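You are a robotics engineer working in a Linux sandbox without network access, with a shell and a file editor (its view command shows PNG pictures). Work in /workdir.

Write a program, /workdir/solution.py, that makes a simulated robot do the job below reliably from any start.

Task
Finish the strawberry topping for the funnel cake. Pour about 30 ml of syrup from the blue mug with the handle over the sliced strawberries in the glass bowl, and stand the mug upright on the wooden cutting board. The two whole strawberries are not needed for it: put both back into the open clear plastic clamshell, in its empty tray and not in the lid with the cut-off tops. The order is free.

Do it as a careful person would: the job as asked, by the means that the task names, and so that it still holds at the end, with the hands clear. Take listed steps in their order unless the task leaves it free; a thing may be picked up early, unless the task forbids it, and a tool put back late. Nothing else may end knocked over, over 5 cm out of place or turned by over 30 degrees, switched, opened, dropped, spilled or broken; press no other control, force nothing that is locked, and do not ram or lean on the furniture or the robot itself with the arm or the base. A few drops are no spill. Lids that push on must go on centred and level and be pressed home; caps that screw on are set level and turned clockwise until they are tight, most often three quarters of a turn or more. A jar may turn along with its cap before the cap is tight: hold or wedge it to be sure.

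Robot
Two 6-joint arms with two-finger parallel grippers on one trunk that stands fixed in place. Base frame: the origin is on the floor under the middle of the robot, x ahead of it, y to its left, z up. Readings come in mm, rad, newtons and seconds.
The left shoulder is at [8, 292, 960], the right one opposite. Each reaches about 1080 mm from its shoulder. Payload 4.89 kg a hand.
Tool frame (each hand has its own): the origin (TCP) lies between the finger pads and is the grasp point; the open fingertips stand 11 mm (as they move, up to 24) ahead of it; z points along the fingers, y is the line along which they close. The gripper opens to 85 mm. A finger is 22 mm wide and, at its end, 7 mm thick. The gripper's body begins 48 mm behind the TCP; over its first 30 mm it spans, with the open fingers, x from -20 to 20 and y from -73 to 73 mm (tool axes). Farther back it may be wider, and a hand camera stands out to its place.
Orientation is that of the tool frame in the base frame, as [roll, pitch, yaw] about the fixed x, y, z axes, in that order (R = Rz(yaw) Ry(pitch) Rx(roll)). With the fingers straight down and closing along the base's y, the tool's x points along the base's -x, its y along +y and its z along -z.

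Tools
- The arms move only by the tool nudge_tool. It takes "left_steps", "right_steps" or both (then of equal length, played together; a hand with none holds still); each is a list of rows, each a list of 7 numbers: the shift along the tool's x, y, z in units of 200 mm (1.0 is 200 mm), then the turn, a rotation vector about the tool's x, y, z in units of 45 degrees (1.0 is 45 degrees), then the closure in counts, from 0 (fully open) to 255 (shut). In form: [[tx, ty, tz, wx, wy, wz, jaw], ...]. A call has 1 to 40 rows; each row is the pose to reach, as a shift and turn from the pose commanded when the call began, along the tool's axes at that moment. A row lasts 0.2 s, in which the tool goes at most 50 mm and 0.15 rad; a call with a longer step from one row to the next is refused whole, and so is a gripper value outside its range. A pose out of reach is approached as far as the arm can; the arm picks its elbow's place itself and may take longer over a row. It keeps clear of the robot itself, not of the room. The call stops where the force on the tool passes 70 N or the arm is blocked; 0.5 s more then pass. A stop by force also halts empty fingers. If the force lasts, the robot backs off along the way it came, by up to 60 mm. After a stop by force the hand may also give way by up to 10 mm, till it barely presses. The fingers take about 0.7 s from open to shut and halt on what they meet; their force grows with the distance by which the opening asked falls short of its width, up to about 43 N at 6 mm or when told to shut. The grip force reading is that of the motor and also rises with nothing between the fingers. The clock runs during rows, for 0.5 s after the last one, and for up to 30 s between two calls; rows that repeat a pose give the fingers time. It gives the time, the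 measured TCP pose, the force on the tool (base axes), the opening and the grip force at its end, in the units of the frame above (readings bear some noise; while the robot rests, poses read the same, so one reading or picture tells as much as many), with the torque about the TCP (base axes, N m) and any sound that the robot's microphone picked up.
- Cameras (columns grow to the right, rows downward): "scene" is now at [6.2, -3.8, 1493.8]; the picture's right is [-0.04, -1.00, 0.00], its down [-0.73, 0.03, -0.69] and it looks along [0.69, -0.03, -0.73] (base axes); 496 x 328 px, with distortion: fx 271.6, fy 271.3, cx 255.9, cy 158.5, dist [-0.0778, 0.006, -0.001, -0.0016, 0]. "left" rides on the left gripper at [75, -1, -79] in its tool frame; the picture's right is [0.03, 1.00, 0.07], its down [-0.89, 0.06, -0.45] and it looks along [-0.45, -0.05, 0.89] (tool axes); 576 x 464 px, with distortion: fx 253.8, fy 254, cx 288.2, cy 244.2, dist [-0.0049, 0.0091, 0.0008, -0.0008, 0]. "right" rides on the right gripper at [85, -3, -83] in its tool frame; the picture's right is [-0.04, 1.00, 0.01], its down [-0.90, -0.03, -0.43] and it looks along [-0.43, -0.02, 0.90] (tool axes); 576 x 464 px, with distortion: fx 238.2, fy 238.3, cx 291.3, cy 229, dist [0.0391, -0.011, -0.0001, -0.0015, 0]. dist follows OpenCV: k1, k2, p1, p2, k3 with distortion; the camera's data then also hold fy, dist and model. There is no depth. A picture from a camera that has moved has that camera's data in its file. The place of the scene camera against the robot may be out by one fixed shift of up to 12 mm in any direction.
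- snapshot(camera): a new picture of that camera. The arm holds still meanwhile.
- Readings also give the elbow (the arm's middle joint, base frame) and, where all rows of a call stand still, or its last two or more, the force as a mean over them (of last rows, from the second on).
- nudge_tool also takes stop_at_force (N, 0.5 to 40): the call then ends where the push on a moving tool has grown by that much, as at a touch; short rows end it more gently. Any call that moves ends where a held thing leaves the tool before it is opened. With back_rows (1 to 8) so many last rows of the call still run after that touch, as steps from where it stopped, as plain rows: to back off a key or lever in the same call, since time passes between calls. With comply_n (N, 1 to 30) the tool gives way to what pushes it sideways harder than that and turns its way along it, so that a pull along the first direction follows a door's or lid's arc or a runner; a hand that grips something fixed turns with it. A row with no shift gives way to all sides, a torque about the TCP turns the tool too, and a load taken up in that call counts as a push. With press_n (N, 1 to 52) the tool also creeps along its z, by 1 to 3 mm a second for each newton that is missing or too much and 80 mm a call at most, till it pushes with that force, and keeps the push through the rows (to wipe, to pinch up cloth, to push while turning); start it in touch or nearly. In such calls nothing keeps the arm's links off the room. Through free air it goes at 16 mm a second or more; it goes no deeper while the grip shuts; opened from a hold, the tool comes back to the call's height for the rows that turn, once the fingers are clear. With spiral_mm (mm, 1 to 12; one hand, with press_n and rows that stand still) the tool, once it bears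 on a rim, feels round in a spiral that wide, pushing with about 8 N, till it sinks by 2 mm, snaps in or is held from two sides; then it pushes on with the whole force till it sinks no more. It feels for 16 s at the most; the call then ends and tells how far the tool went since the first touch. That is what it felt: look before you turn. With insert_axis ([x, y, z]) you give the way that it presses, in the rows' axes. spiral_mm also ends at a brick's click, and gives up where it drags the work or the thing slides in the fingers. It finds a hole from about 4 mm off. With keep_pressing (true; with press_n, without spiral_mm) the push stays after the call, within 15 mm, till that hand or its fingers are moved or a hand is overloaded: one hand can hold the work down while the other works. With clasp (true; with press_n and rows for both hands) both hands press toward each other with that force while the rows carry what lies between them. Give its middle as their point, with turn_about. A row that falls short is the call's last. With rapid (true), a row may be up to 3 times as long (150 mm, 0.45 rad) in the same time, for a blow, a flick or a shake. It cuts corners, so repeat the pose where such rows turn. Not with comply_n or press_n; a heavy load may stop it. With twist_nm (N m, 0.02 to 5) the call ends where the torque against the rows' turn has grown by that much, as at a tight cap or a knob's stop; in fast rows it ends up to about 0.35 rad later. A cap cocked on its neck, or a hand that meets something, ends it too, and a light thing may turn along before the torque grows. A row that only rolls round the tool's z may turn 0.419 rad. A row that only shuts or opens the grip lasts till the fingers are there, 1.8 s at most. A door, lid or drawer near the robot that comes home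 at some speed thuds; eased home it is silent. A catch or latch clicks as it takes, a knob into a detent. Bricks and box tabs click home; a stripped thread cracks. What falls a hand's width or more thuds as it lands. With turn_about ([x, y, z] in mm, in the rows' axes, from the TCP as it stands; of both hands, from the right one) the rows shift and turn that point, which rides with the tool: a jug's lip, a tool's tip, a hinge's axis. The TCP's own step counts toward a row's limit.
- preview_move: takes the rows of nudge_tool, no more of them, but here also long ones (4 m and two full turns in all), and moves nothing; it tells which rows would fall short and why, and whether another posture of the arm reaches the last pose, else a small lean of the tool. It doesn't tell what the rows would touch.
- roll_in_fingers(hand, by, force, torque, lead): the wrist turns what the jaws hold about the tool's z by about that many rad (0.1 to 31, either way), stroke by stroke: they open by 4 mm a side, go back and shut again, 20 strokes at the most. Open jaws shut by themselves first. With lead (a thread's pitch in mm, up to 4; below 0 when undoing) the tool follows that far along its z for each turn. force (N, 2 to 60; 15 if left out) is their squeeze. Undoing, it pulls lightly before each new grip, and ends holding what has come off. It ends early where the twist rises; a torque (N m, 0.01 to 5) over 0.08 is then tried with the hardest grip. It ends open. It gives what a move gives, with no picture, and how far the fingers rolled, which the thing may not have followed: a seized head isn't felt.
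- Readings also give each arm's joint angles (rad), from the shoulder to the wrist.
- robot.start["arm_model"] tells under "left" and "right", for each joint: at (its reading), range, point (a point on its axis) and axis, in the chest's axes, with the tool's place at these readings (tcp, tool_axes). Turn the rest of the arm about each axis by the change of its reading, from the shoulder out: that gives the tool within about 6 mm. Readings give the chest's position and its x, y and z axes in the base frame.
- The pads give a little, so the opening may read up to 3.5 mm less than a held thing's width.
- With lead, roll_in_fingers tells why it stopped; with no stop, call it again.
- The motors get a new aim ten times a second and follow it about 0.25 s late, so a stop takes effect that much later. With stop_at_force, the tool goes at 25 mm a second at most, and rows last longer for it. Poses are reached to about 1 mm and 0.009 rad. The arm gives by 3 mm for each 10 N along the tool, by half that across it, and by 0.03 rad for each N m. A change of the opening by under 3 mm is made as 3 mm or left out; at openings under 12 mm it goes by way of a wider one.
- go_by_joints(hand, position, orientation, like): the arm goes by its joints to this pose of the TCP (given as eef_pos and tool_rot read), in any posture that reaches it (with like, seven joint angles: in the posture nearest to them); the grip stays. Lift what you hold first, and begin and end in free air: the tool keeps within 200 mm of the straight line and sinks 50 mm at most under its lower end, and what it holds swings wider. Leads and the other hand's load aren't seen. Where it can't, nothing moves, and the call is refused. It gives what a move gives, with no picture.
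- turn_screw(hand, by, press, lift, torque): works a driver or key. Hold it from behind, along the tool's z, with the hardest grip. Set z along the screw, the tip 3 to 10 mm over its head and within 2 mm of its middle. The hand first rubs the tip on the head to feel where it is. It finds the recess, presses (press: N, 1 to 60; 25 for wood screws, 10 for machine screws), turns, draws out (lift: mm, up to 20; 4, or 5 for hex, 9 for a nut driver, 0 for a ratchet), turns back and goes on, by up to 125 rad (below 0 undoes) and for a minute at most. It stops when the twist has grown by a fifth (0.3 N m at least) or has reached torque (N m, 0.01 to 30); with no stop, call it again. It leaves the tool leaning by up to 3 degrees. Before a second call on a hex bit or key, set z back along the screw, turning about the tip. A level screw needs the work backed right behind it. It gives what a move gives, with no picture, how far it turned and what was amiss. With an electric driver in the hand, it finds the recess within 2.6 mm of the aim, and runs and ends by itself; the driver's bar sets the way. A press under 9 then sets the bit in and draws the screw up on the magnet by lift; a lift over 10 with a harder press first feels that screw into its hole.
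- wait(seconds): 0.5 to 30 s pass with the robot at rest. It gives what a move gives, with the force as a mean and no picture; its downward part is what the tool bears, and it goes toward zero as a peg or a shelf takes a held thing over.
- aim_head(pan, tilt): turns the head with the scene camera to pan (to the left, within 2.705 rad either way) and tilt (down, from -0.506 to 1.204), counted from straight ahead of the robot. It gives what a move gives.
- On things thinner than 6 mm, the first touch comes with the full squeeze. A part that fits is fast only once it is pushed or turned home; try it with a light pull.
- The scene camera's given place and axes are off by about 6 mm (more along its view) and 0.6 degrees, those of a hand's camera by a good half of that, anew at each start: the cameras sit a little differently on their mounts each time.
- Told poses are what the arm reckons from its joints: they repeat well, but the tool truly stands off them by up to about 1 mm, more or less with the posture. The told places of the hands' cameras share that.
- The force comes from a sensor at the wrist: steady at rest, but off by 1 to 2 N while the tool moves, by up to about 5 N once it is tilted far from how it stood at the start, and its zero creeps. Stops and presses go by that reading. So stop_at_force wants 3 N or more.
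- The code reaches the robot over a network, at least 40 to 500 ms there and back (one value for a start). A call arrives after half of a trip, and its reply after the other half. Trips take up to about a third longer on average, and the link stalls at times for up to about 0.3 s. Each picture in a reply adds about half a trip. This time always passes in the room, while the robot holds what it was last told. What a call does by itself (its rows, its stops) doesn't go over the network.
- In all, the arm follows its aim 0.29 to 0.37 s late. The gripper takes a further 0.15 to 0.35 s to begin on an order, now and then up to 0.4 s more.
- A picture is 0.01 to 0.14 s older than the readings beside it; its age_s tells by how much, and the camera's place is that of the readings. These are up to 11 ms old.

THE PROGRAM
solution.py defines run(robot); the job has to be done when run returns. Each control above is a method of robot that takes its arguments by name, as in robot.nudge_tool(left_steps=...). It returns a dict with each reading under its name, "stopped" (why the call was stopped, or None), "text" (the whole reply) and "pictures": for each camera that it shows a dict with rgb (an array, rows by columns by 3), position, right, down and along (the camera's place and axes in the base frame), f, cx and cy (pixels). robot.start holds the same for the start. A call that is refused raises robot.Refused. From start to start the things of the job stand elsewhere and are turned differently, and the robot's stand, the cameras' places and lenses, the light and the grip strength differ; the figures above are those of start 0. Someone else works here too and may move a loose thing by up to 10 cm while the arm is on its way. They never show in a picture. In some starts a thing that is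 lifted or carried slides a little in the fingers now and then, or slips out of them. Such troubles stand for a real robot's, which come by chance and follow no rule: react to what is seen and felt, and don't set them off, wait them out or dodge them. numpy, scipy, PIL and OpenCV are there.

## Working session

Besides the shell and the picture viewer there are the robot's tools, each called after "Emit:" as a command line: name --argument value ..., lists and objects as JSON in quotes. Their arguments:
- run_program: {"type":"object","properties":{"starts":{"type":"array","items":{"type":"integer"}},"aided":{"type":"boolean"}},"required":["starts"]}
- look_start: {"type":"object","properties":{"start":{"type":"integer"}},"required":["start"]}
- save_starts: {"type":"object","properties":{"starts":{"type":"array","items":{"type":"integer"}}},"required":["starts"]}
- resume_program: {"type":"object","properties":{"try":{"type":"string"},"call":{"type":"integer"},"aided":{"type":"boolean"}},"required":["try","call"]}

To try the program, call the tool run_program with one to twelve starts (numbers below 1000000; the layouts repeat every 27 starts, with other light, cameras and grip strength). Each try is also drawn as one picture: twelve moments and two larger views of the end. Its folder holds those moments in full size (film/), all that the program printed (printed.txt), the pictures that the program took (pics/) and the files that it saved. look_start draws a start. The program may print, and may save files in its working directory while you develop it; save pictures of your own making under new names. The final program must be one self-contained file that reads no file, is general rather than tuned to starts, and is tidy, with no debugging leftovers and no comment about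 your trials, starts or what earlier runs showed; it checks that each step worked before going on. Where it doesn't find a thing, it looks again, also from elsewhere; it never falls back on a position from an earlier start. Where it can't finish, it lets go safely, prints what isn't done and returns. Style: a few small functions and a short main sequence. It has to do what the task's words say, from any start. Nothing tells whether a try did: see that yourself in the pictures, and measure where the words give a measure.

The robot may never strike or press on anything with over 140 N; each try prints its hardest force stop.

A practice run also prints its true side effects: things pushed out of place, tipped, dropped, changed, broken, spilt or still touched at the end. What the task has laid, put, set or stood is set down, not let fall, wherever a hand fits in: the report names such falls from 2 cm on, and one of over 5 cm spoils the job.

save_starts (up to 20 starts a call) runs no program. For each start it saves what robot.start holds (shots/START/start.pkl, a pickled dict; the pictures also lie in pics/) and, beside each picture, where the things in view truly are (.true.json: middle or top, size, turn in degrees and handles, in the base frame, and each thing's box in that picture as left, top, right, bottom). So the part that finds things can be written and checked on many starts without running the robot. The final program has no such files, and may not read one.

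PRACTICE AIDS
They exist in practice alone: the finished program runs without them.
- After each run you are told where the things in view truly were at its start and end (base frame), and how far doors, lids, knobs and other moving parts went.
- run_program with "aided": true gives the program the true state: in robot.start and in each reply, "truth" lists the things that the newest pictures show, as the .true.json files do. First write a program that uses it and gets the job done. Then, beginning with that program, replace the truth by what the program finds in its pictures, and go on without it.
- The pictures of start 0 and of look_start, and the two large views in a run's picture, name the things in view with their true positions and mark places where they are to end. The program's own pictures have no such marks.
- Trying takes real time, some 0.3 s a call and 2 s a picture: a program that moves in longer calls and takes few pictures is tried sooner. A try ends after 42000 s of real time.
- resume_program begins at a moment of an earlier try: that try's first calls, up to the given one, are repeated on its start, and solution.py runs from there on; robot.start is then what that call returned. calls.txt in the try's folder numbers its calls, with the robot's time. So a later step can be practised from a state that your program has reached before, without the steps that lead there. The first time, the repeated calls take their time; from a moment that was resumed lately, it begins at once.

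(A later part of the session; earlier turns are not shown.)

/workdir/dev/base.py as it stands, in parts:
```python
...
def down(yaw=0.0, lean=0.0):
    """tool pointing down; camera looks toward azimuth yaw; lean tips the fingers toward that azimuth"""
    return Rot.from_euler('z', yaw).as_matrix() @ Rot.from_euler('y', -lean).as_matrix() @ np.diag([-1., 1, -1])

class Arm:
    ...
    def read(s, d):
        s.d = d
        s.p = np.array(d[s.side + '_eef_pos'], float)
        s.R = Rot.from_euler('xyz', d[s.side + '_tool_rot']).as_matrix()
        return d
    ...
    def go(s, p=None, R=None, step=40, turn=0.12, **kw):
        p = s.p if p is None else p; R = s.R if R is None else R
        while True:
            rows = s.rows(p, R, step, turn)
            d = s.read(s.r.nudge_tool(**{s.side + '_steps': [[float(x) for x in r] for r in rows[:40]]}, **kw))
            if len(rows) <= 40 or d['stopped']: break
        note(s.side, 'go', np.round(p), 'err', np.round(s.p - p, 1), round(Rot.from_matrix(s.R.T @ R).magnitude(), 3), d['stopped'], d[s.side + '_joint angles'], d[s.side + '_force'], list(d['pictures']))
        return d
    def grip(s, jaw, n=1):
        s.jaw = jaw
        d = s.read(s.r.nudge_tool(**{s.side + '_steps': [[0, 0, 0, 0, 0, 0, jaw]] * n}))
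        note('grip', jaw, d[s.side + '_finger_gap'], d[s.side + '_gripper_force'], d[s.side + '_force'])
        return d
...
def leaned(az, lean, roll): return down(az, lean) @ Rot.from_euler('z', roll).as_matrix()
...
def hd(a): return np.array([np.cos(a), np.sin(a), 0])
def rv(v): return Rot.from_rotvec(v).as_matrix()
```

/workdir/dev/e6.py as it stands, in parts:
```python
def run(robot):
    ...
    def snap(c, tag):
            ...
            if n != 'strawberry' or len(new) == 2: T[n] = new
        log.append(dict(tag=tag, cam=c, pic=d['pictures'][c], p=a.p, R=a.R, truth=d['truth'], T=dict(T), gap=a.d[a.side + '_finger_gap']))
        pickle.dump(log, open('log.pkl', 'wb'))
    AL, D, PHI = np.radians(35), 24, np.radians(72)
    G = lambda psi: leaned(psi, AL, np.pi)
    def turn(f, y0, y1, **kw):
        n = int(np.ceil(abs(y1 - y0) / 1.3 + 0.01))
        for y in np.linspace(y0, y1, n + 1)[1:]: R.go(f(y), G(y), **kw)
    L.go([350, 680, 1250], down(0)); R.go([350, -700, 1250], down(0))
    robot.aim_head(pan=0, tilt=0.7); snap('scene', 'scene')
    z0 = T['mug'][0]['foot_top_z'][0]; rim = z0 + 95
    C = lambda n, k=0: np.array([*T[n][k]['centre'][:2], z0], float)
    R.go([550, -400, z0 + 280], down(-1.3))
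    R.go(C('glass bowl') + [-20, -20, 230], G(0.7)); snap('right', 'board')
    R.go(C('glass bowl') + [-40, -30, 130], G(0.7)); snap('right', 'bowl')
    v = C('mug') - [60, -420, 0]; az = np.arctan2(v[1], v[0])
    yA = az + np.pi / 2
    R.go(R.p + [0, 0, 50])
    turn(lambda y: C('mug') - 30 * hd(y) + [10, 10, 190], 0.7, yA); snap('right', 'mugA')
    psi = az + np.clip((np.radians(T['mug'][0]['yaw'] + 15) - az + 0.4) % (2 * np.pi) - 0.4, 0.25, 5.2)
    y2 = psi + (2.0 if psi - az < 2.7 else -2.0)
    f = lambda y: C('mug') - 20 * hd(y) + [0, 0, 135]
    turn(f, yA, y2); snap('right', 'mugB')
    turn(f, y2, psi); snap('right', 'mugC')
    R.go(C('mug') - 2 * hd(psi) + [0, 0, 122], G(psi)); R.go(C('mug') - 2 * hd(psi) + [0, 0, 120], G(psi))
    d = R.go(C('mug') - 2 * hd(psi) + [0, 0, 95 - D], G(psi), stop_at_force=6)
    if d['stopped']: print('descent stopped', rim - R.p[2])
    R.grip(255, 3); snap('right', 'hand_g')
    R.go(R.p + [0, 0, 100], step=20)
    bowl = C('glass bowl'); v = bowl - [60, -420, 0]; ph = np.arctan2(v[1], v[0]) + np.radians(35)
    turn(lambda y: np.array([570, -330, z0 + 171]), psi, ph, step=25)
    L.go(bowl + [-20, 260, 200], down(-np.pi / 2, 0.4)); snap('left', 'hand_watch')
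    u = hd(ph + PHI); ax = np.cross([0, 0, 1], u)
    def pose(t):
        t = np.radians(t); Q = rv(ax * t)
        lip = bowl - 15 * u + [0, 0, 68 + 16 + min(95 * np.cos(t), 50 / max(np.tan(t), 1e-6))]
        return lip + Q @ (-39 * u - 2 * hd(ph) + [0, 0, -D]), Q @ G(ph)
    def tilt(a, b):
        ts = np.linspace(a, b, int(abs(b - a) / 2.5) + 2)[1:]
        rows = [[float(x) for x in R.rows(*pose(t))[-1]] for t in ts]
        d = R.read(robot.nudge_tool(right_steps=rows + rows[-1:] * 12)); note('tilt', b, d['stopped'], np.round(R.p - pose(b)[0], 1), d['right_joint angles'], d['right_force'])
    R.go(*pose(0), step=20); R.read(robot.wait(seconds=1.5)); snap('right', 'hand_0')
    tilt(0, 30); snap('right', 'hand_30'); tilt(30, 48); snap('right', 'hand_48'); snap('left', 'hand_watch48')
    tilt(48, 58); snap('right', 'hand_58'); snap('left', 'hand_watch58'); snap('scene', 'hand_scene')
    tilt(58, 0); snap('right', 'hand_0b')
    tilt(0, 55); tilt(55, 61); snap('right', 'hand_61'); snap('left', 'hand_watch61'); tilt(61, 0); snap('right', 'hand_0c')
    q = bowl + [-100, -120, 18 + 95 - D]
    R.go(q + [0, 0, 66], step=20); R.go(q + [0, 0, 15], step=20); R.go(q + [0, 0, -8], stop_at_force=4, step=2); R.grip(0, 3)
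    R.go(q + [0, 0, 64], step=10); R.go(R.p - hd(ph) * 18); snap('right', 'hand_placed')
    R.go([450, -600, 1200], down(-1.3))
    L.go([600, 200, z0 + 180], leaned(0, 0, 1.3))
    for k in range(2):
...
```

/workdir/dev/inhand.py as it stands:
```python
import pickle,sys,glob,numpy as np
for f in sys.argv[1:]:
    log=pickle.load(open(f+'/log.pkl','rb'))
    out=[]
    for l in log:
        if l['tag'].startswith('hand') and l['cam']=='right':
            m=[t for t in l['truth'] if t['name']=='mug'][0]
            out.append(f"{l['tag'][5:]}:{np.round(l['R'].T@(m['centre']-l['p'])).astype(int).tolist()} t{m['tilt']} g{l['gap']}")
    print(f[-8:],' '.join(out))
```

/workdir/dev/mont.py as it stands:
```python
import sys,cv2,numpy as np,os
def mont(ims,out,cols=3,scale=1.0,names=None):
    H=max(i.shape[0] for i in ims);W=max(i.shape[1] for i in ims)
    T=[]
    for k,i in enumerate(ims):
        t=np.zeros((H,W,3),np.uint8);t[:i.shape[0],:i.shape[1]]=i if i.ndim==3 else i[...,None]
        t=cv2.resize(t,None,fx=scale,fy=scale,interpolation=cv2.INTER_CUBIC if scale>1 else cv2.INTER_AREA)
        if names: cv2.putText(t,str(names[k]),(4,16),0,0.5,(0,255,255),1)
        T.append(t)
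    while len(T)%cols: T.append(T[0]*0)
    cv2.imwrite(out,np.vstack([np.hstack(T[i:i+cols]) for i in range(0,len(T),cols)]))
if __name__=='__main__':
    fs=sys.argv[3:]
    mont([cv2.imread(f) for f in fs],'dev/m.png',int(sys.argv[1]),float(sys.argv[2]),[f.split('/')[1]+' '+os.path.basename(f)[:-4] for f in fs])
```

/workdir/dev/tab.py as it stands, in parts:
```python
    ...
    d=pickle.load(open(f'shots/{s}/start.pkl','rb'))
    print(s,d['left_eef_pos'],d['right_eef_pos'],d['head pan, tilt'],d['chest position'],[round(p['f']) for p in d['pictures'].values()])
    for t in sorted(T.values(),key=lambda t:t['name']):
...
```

Emit:
run_program --starts '[29,31]' --aided true

```text
start 29: the program ran to its end; ended at 124 s after 66 calls; force stops 0; side effects: spilled 11 ml or g; slice was pushed out of place; slice was pushed out of place; slice was pushed out of place; something was spilt; picture: runs/008_start29/film.png
truly, at the start (base frame, mm): mug middle [414.0, -450.0, 944.0], turned 93.0 degrees; glass bowl middle [796.0, -201.0, 940.0], turned -97.0 degrees; cutting board top [706.0, -221.0, 914.0], turned -97.0 degrees; strawberry middle [522.0, -54.0, 909.0], turned -97.0 degrees; strawberry clamshell middle [1033.0, 179.0, 915.0], turned 19.0 degrees; strawberry middle [525.0, 52.0, 917.0], turned 3.0 degrees
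truly, at the end (base frame, mm): mug middle [788.0, -316.0, 962.0], turned 70.0 degrees; glass bowl middle [794.0, -200.0, 940.0], turned -91.0 degrees; cutting board top [706.0, -221.0, 914.0], turned -97.0 degrees; strawberry middle [522.0, -54.0, 909.0], turned -97.0 degrees; strawberry clamshell middle [1033.0, 179.0, 915.0], turned 19.0 degrees; strawberry middle [525.0, 52.0, 917.0], turned 3.0 degrees; strawberry top middle [1119.0, 214.0, 907.0], turned 10.0 degrees; strawberry top middle [1101.0, 271.0, 907.0], turned -1.0 degrees; strawberry top middle [1133.0, 249.0, 907.0], turned 4.0 degrees; strawberry top middle [1150.0, 209.0, 903.0], turned 66.0 degrees; clamshell lid middle [1152.0, 221.0, 910.0], turned to 180.0 degrees (shut 0.0, open 180.0); strawberry top middle [1159.0, 267.0, 918.0], turned -16.0 degrees; strawberry top middle [1165.0, 186.0, 904.0], turned 10.0 degrees; strawberry top middle [1168.0, 230.0, 907.0], turned -11.0 degrees; strawberry top middle [1154.0, 292.0, 909.0], turned 2.0 degrees; strawberry top middle [1187.0, 203.0, 903.0], turned 16.0 degrees
truly, parts that move: top cutlery unit drawer slides from 0 (shut) to 475 (open) mm: 0 at the start, 0 to 0 on the way, 0 at the end; clamshell lid turns from 0 (shut) to 180 (open) degrees: 180 at the start, 180 to 180 on the way, 180 at the end; scraps tub lid turns from 0 (shut) to 108 (open) degrees: -0 at the start, -0 to -0 on the way, -0 at the end
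descent stopped -0.8999999999999773

start 31: the program ran to its end; ended at 153 s after 66 calls; force stops 0; side effects: spilled 4 ml or g; slice was pushed out of place; slice was pushed out of place; slice was pushed out of place; slice was pushed out of place; slice was pushed out of place; picture: runs/008_start31/film.png
truly, at the start (base frame, mm): mug middle [519.0, -262.0, 941.0], turned 169.0 degrees; glass bowl middle [819.0, -244.0, 936.0], turned -95.0 degrees; cutting board top [730.0, -265.0, 911.0], turned -95.0 degrees; strawberry middle [542.0, -104.0, 906.0], turned -95.0 degrees; strawberry clamshell middle [927.0, 220.0, 912.0], turned -133.0 degrees; strawberry middle [473.0, 27.0, 914.0], turned 144.0 degrees; strawberry slice middle [781.0, -281.0, 957.0], turned -126.0 degrees; strawberry slice middle [778.0, -237.0, 951.0], turned -5.0 degrees; strawberry slice middle [791.0, -222.0, 949.0], turned 152.0 degrees; strawberry slice middle [805.0, -276.0, 952.0], turned 6.0 degrees; strawberry slice middle [803.0, -243.0, 947.0], turned -6.0 degrees; strawberry slice middle [816.0, -239.0, 953.0], turned -87.0 degrees; strawberry slice middle [806.0, -209.0, 943.0], turned -52.0 degrees; strawberry slice middle [821.0, -216.0, 950.0], turned 105.0 degrees; strawberry slice middle [825.0, -277.0, 949.0], turned -37.0 degrees; strawberry slice middle [833.0, -255.0, 953.0], turned 122.0 degrees
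truly, at the end (base frame, mm): mug middle [800.0, -352.0, 959.0], turned 35.0 degrees; glass bowl middle [814.0, -242.0, 936.0], turned -81.0 degrees; cutting board top [730.0, -265.0, 911.0], turned -95.0 degrees; strawberry middle [542.0, -104.0, 906.0], turned -95.0 degrees; strawberry clamshell middle [927.0, 220.0, 912.0], turned -133.0 degrees; strawberry middle [473.0, 27.0, 914.0], turned 144.0 degrees; strawberry top middle [866.0, 150.0, 904.0], turned -142.0 degrees; strawberry top middle [812.0, 154.0, 901.0], turned -142.0 degrees; strawberry top middle [836.0, 140.0, 900.0], turned -86.0 degrees; clamshell lid middle [840.0, 128.0, 906.0], turned to 180.0 degrees (shut 0.0, open 180.0); strawberry top middle [870.0, 112.0, 903.0], turned -149.0 degrees; strawberry top middle [801.0, 128.0, 900.0], turned -136.0 degrees; strawberry top middle [830.0, 113.0, 904.0], turned -164.0 degrees; strawberry top middle [909.0, 107.0, 903.0], turned -153.0 degrees; strawberry top middle [855.0, 84.0, 914.0], turned -168.0 degrees; strawberry top middle [871.0, 64.0, 906.0], turned -150.0 degrees
truly, parts that move: clamshell lid turns from 0 (shut) to 180 (open) degrees: 180 at the start, 180 to 180 on the way, 180 at the end; top cutlery unit drawer slides from 0 (shut) to 475 (open) mm: 0 at the start, 0 to 0 on the way, 0 at the end
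descent stopped -3.2999999999999545
MOVED glass bowl hand_0 5 [814.0, -242.0, 936.0]
```

```bash
cd /workdir; python3 dev/inhand.py runs/008*; grep -B3 -A1 "grip 255" runs/008*/notes.txt | cut -c1-300;  python3 - <<'E'
import pickle,sys,glob
sys.path.insert(0,'dev')
from mont import mont
ims=[];n=[]
for f in sorted(glob.glob('runs/008*/log.pkl')):
    for l in pickle.load(open(f,'rb')):
        if l['tag'] in ('mugC','hand_g','hand_watch48','hand_watch58'): ims.append(l['pic']['rgb'][100:,100:480,::-1]);n.append(f[9:16]+l['tag'])
mont(ims,'dev/m.png',4,1.1,n)
E
```

```text
_start29 g:[-26, 4, 41] t0 g78.3 0:[-116, -10, 27] t0 g0.0 30:[-106, -67, 35] t0 g0.0 48:[-86, -74, 10] t0 g0.0 58:[-79, -77, 2] t0 g0.0 0b:[-121, -13, 25] t0 g0.0 61:[-79, -77, 1] t0 g0.0 0c:[-120, -13, 25] t0 g0.0 placed:[15, 69, 116] t0 g85.1
_start31 g:[-27, 4, 43] t0 g77.5 0:[-115, -4, 28] t0 g0.0 30:[-104, -62, 39] t0 g0.0 48:[-85, -69, 16] t0 g0.0 58:[-78, -73, 8] t0 g0.0 0b:[-117, -6, 26] t0 g0.0 61:[-76, -73, 8] t0 g0.0 0c:[-118, -7, 27] t0 g0.0 placed:[10, 52, 117] t0 g84.7
runs/008_start29/notes.txt-right go [ 415. -452. 1018.] err [-0.7  0.6  0.7] 0.004 None [-0.71, -0.127, 0.0, 1.991, 1.326, 1.264, 0.461] [2.1, 1.0, -0.6] []
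runs/008_start29/notes.txt-right go [ 415. -452. 1016.] err [0.8 0.3 0. ] 0.006 None [-0.709, -0.122, 0.0, 1.995, 1.335, 1.264, 0.463] [1.4, 1.1, -0.7] []
runs/008_start29/notes.txt-right go [ 415. -452.  967.] err [-0.2 -0.7 24.9] 0.008 stopped in row 2 (right hand): the force on the tool changed by as much as was asked; the commanded pose now lies on the row's line, as far along as the tool got [-0.707, -0.101, 0.0, 2.04, 1.403, 1.272, 0.463] [0.0, 
runs/008_start29/notes.txt:grip 255 78.3 28.6 [1.0, 1.0, -1.3]
runs/008_start29/notes.txt-right go [ 414. -452. 1093.] err [ 0.   0.2 -0.1] 0.005 None [-0.707, -0.157, 0.0, 1.824, 1.126, 1.269, 0.463] [1.1, 1.5, -5.7] []
--
runs/008_start31/notes.txt-right go [ 521. -262. 1015.] err [ 0.  -0.7 -0.2] 0.006 None [0.054, 0.349, 0.0, 1.452, 1.187, 1.578, -0.017] [-0.2, 0.3, 0.4] []
runs/008_start31/notes.txt-right go [ 521. -262. 1013.] err [-0.1  0.5 -0.3] 0.007 None [0.054, 0.349, 0.0, 1.456, 1.19, 1.574, -0.01] [0.1, 0.6, 0.4] []
runs/008_start31/notes.txt-right go [ 521. -262.  964.] err [ 0.1  0.3 27.3] 0.008 stopped in row 2 (right hand): the force on the tool changed by as much as was asked; the commanded pose now lies on the row's line, as far along as the tool got [0.056, 0.36, 0.0, 1.497, 1.25, 1.578, -0.005] [-0.8, 0
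runs/008_start31/notes.txt:grip 255 77.5 20.6 [-1.2, -2.7, 3.6]
runs/008_start31/notes.txt-right go [ 522. -262. 1092.] err [-0.3 -0.2 -0.6] 0.003 None [0.058, 0.321, 0.0, 1.29, 1.002, 1.581, -0.005] [-0.2, 0.0, -5.1] []
```

View /workdir/dev/m.png

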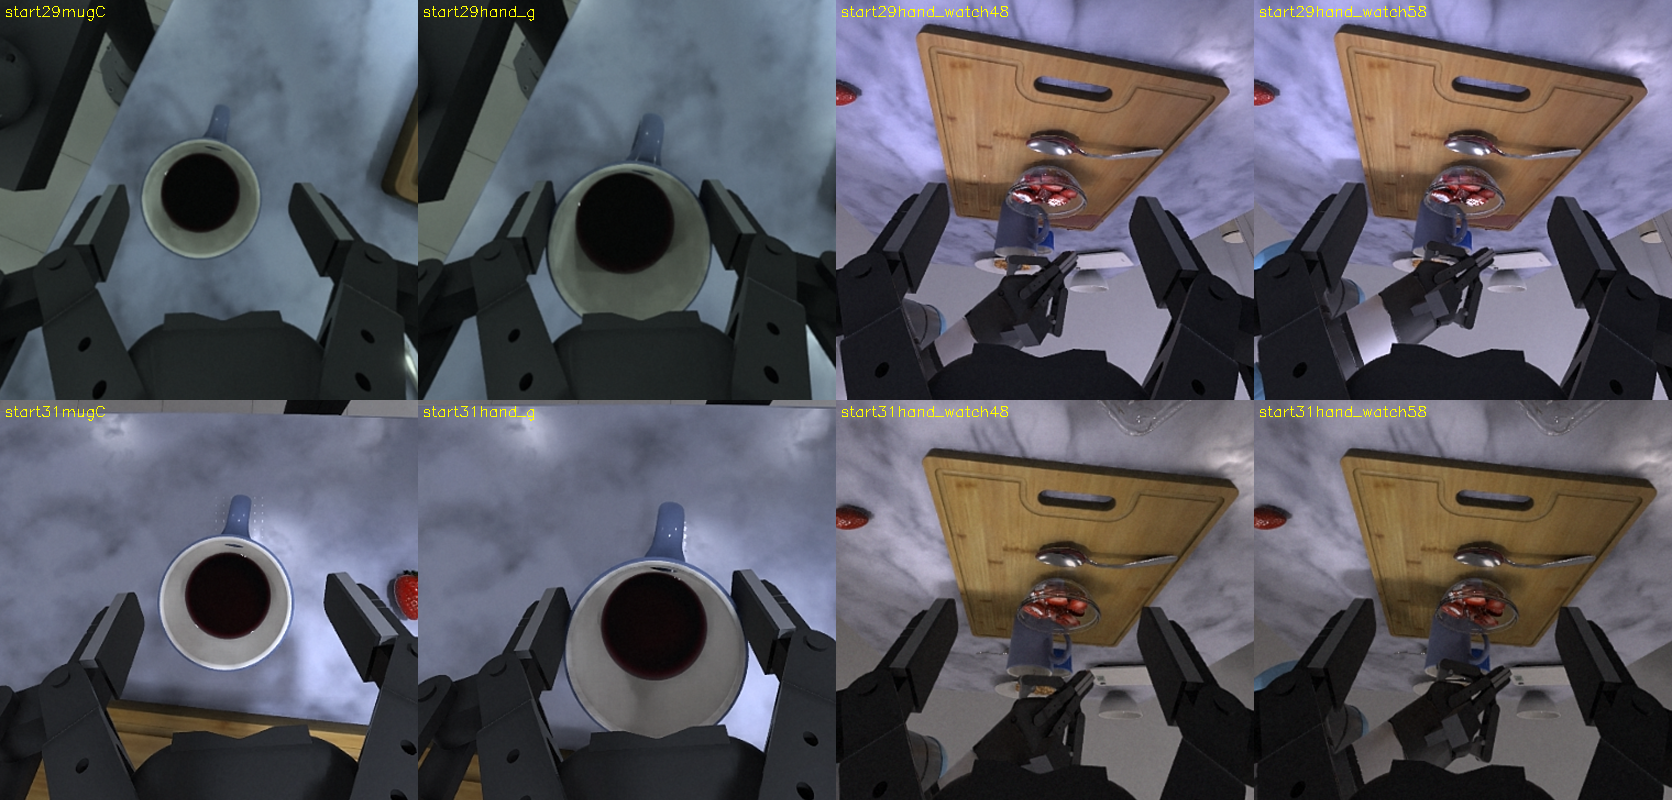

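```bash
cd /workdir; cat > dev/e5.py <<'E'
def run(robot):
    L, R = Arm(robot, 'left'), Arm(robot, 'right')
    def mug(): return [t for t in R.d['truth'] if t['name'] == 'mug'][0]
    def rel(): return f"{np.round(R.R.T @ (mug()['centre'] - R.p)).astype(int).tolist()}t{mug()['tilt']}".replace(' ', '')
    z0 = mug()['foot_top_z'][0]
    R.go([500, -400, z0 + 200], down(-1.5))
    for al, D, phis in [(35, 24, [72, 45, 0]), (0, 28, [180]), (0, 18, [180])]:
        psi = np.radians(mug()['yaw']); c = np.array([*mug()['centre'][:2], z0]) - 19 * hd(psi) - al / 17 * hd(psi)
        G = lambda psi: leaned(psi, np.radians(al), np.pi)
        R.go(c + [0, 0, 130], G(psi)); R.go(c + [0, 0, 120], G(psi))
        d = R.go(c + [0, 0, 95 - D], G(psi), stop_at_force=6)
        R.grip(255, 3); print(f'al {al} D {D} got {z0 + 95 - R.p[2]:.1f}', rel(), R.d['right_finger_gap'], R.d['right_gripper_force']); robot.snapshot(camera='right')
        q = np.array([640, -400, z0 + 170])
        R.go(R.p + [0, 0, 70], step=20); R.go(q, G(0.8))
        for phi in phis:
            o = []
            for t in [35, 45, 51, 51, 0]:
                R.go(q, rv(hd(0.8 + np.radians(phi + 90)) * np.radians(t)) @ G(0.8), turn=0.06); R.read(robot.wait(seconds=1.5)); o.append(f'{t}:' + rel())
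            print('  phi', phi, *o)
        R.go(c + [0, 0, 150], G(psi)); R.go(c + [0, 0, 95 - D + 15], step=20); R.go(c + [0, 0, 95 - D - 5], stop_at_force=4, step=2); R.grip(0, 3); R.go(c + [0, 0, 130], step=10)
E
cat dev/base.py dev/e5.py > solution.py
```

```text
(no output)
```

Emit:
run_program --starts '[29,31]' --aided true

```text
start 29: the program ran to its end; ended at 168 s after 87 calls; force stops 0; side effects: none; picture: runs/009_start29/film.png
truly, at the start (base frame, mm): mug middle [414.0, -450.0, 944.0], turned 93.0 degrees; glass bowl middle [796.0, -201.0, 940.0], turned -97.0 degrees; cutting board top [706.0, -221.0, 914.0], turned -97.0 degrees; strawberry middle [522.0, -54.0, 909.0], turned -97.0 degrees; strawberry clamshell middle [1033.0, 179.0, 915.0], turned 19.0 degrees; strawberry middle [525.0, 52.0, 917.0], turned 3.0 degrees
truly, at the end (base frame, mm): mug middle [414.0, -451.0, 944.0], turned 93.0 degrees; glass bowl middle [796.0, -201.0, 940.0], turned -97.0 degrees; cutting board top [706.0, -221.0, 914.0], turned -97.0 degrees; strawberry middle [522.0, -54.0, 909.0], turned -97.0 degrees; strawberry clamshell middle [1033.0, 179.0, 915.0], turned 19.0 degrees; strawberry middle [525.0, 52.0, 917.0], turned 3.0 degrees; teaspoon middle [679.0, -607.0, 903.0], turned -60.0 degrees; sugar dish middle [795.0, -537.0, 919.0], turned -135.0 degrees; top utensil unit drawer middle [551.0, -764.0, 777.0], slid to 0.0 (shut 0.0, open 475.0)
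truly, parts that move: top utensil unit drawer slides from 0 (shut) to 475 (open) mm: 0 at the start, 0 to 0 on the way, 0 at the end
al 35 D 24 got 23.9 [4,0,31]t0 77.1 29.0
  phi 72 35:[4,1,31]t35 45:[4,1,31]t45 51:[4,0,31]t51 51:[4,0,31]t51 0:[4,0,31]t1
  phi 45 35:[3,1,31]t35 45:[4,1,31]t45 51:[4,1,31]t51 51:[4,1,31]t51 0:[4,1,30]t0
  phi 0 35:[4,1,31]t35 45:[4,1,31]t45 51:[4,0,31]t51 51:[4,0,31]t51 0:[4,1,31]t0
al 0 D 28 got 27.8 [19,0,19]t0 76.8 29.2
  phi 180 35:[19,0,19]t35 45:[19,1,19]t45 51:[19,0,19]t51 51:[19,1,20]t51 0:[19,1,19]t0
al 0 D 18 got 17.4 [19,0,30]t0 77.1 28.2
  phi 180 35:[19,1,30]t34 45:[20,1,29]t45 51:[19,0,30]t51 51:[19,0,30]t51 0:[19,0,30]t0

start 31: the program ran to its end; ended at 218 s after 87 calls; force stops 0; side effects: none; picture: runs/009_start31/film.png
truly, at the start (base frame, mm): mug middle [519.0, -262.0, 941.0], turned 169.0 degrees; glass bowl middle [819.0, -244.0, 936.0], turned -95.0 degrees; cutting board top [730.0, -265.0, 911.0], turned -95.0 degrees; strawberry middle [542.0, -104.0, 906.0], turned -95.0 degrees; strawberry clamshell middle [927.0, 220.0, 912.0], turned -133.0 degrees; strawberry middle [473.0, 27.0, 914.0], turned 144.0 degrees; strawberry slice middle [781.0, -281.0, 957.0], turned -126.0 degrees; strawberry slice middle [778.0, -237.0, 951.0], turned -5.0 degrees; strawberry slice middle [791.0, -222.0, 949.0], turned 152.0 degrees; strawberry slice middle [805.0, -276.0, 952.0], turned 6.0 degrees; strawberry slice middle [803.0, -243.0, 947.0], turned -6.0 degrees; strawberry slice middle [816.0, -239.0, 953.0], turned -87.0 degrees; strawberry slice middle [806.0, -209.0, 943.0], turned -52.0 degrees; strawberry slice middle [821.0, -216.0, 950.0], turned 105.0 degrees; strawberry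 slice middle [825.0, -277.0, 949.0], turned -37.0 degrees; strawberry slice middle [833.0, -255.0, 953.0], turned 122.0 degrees
truly, at the end (base frame, mm): mug middle [541.0, -269.0, 941.0], turned 169.0 degrees; glass bowl middle [819.0, -244.0, 936.0], turned -95.0 degrees; cutting board top [730.0, -265.0, 911.0], turned -95.0 degrees; strawberry middle [542.0, -104.0, 906.0], turned -95.0 degrees; strawberry clamshell middle [927.0, 220.0, 912.0], turned -133.0 degrees; strawberry middle [473.0, 27.0, 914.0], turned 144.0 degrees; strawberry slice middle [791.0, -222.0, 949.0], turned 152.0 degrees; strawberry slice middle [803.0, -243.0, 947.0], turned -6.0 degrees; strawberry slice middle [816.0, -239.0, 953.0], turned -87.0 degrees; cutting board middle [812.0, -247.0, 902.0], turned -95.0 degrees; strawberry slice middle [821.0, -216.0, 950.0], turned 105.0 degrees; strawberry slice middle [830.0, -207.0, 944.0], turned -91.0 degrees; tablespoon middle [876.0, -148.0, 921.0], turned 177.0 degrees; teaspoon middle [662.0, -592.0, 900.0], turned 28.0 degrees; sugar dish middle [819.0, -603.0, 916.0], turned -118.0 degrees
al 35 D 24 got 24.1 [4,0,31]t0 77.2 20.8
  phi 72 35:[4,0,32]t35 45:[4,0,32]t45 51:[4,0,31]t51 51:[5,0,31]t51 0:[0,0,37]t2
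  phi 45 35:[0,1,37]t35 45:[0,1,37]t46 51:[0,0,37]t52 51:[0,0,37]t52 0:[1,0,37]t1
  phi 0 35:[0,0,37]t36 45:[0,0,38]t47 51:[0,0,37]t53 51:[0,0,37]t53 0:[1,0,37]t2
al 0 D 28 got 28.5 [20,-1,18]t0 76.8 21.1
  phi 180 35:[20,0,19]t35 45:[19,0,18]t45 51:[20,1,19]t51 51:[20,0,18]t51 0:[19,0,19]t1
al 0 D 18 got 18.2 [19,0,29]t0 77.2 20.7
  phi 180 35:[19,0,29]t35 45:[18,0,29]t45 51:[18,1,29]t51 51:[18,1,29]t51 0:[12,0,31]t7
```

```bash
cd /workdir; python3 - <<'E'
s=open('dev/e6.py').read()
s=s.replace("C = lambda n, k=0: np.array([*T[n][k]['centre'][:2], z0], float)","C = lambda n, k=0: np.array([*T[n][k]['centre'][:2], z0], float) - (19 * hd(np.radians(T[n][0]['yaw'])) if n == 'mug' else 0)")
s=s.replace("L.go([350, 680, 1250], down(0)); R.go([350, -700, 1250], down(0))","L.go([400, 600, 1250], down(-1.3)); R.go([400, -600, 1250], down(-1.3))")
s=s.replace("robot.aim_head(pan=0, tilt=0.7); snap('scene', 'scene')","robot.aim_head(pan=0.2, tilt=0.7); snap('scene', 'sceneL'); robot.aim_head(pan=-0.35, tilt=0.7); snap('scene', 'sceneR')")
s=s.replace("    R.go([550, -400, z0 + 280], down(-1.3))\n","").replace("; snap('right', 'board')","")
s=s.replace("; snap('left', 'hand_watch48')","").replace("; snap('scene', 'hand_scene')","").replace("tilt(0, 30); snap('right', 'hand_30'); tilt(30, 48)","tilt(0, 48)")
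s=s.replace("if d['stopped']: print('descent stopped', rim - R.p[2])","if d['stopped']: return print('descent stopped', rim - R.p[2])")
open('dev/e6.py','w').write(s)
import pickle,numpy as np
from scipy.spatial.transform import Rotation as Rot
A=[]
for k in range(17):
    d=pickle.load(open(f'shots/{k}/start.pkl','rb'))
    for h in ['left','right']:
        R=Rot.from_euler('xyz',d[h+'_tool_rot']).as_matrix();p=d['pictures'][h]
        c=R.T@(p['position']-d[h+'_eef_pos']);a=R.T@p['along']
        A.append([*c,np.degrees(np.arctan2(-a[0],a[2])),np.degrees(a[1]),p['f'],c[0]*np.cos(.61)+c[2]*np.sin(.61)-2,p['dist'][0]])
A=np.array(A);np.set_printoptions(precision=2,suppress=True);print(A.min(0),A.mean(0),A.max(0),sep='\n')
E
cat dev/base.py dev/e6.py > solution.py
```

```text
[ 74.8   -5.4  -86.5   20.68  -3.41 190.5   11.64  -0.04]
[ 79.51   0.17 -82.4   26.33  -0.4  230.15  15.96   0.01]
[ 84.8    5.13 -78.37  30.24   3.5  260.    20.47   0.04]
```

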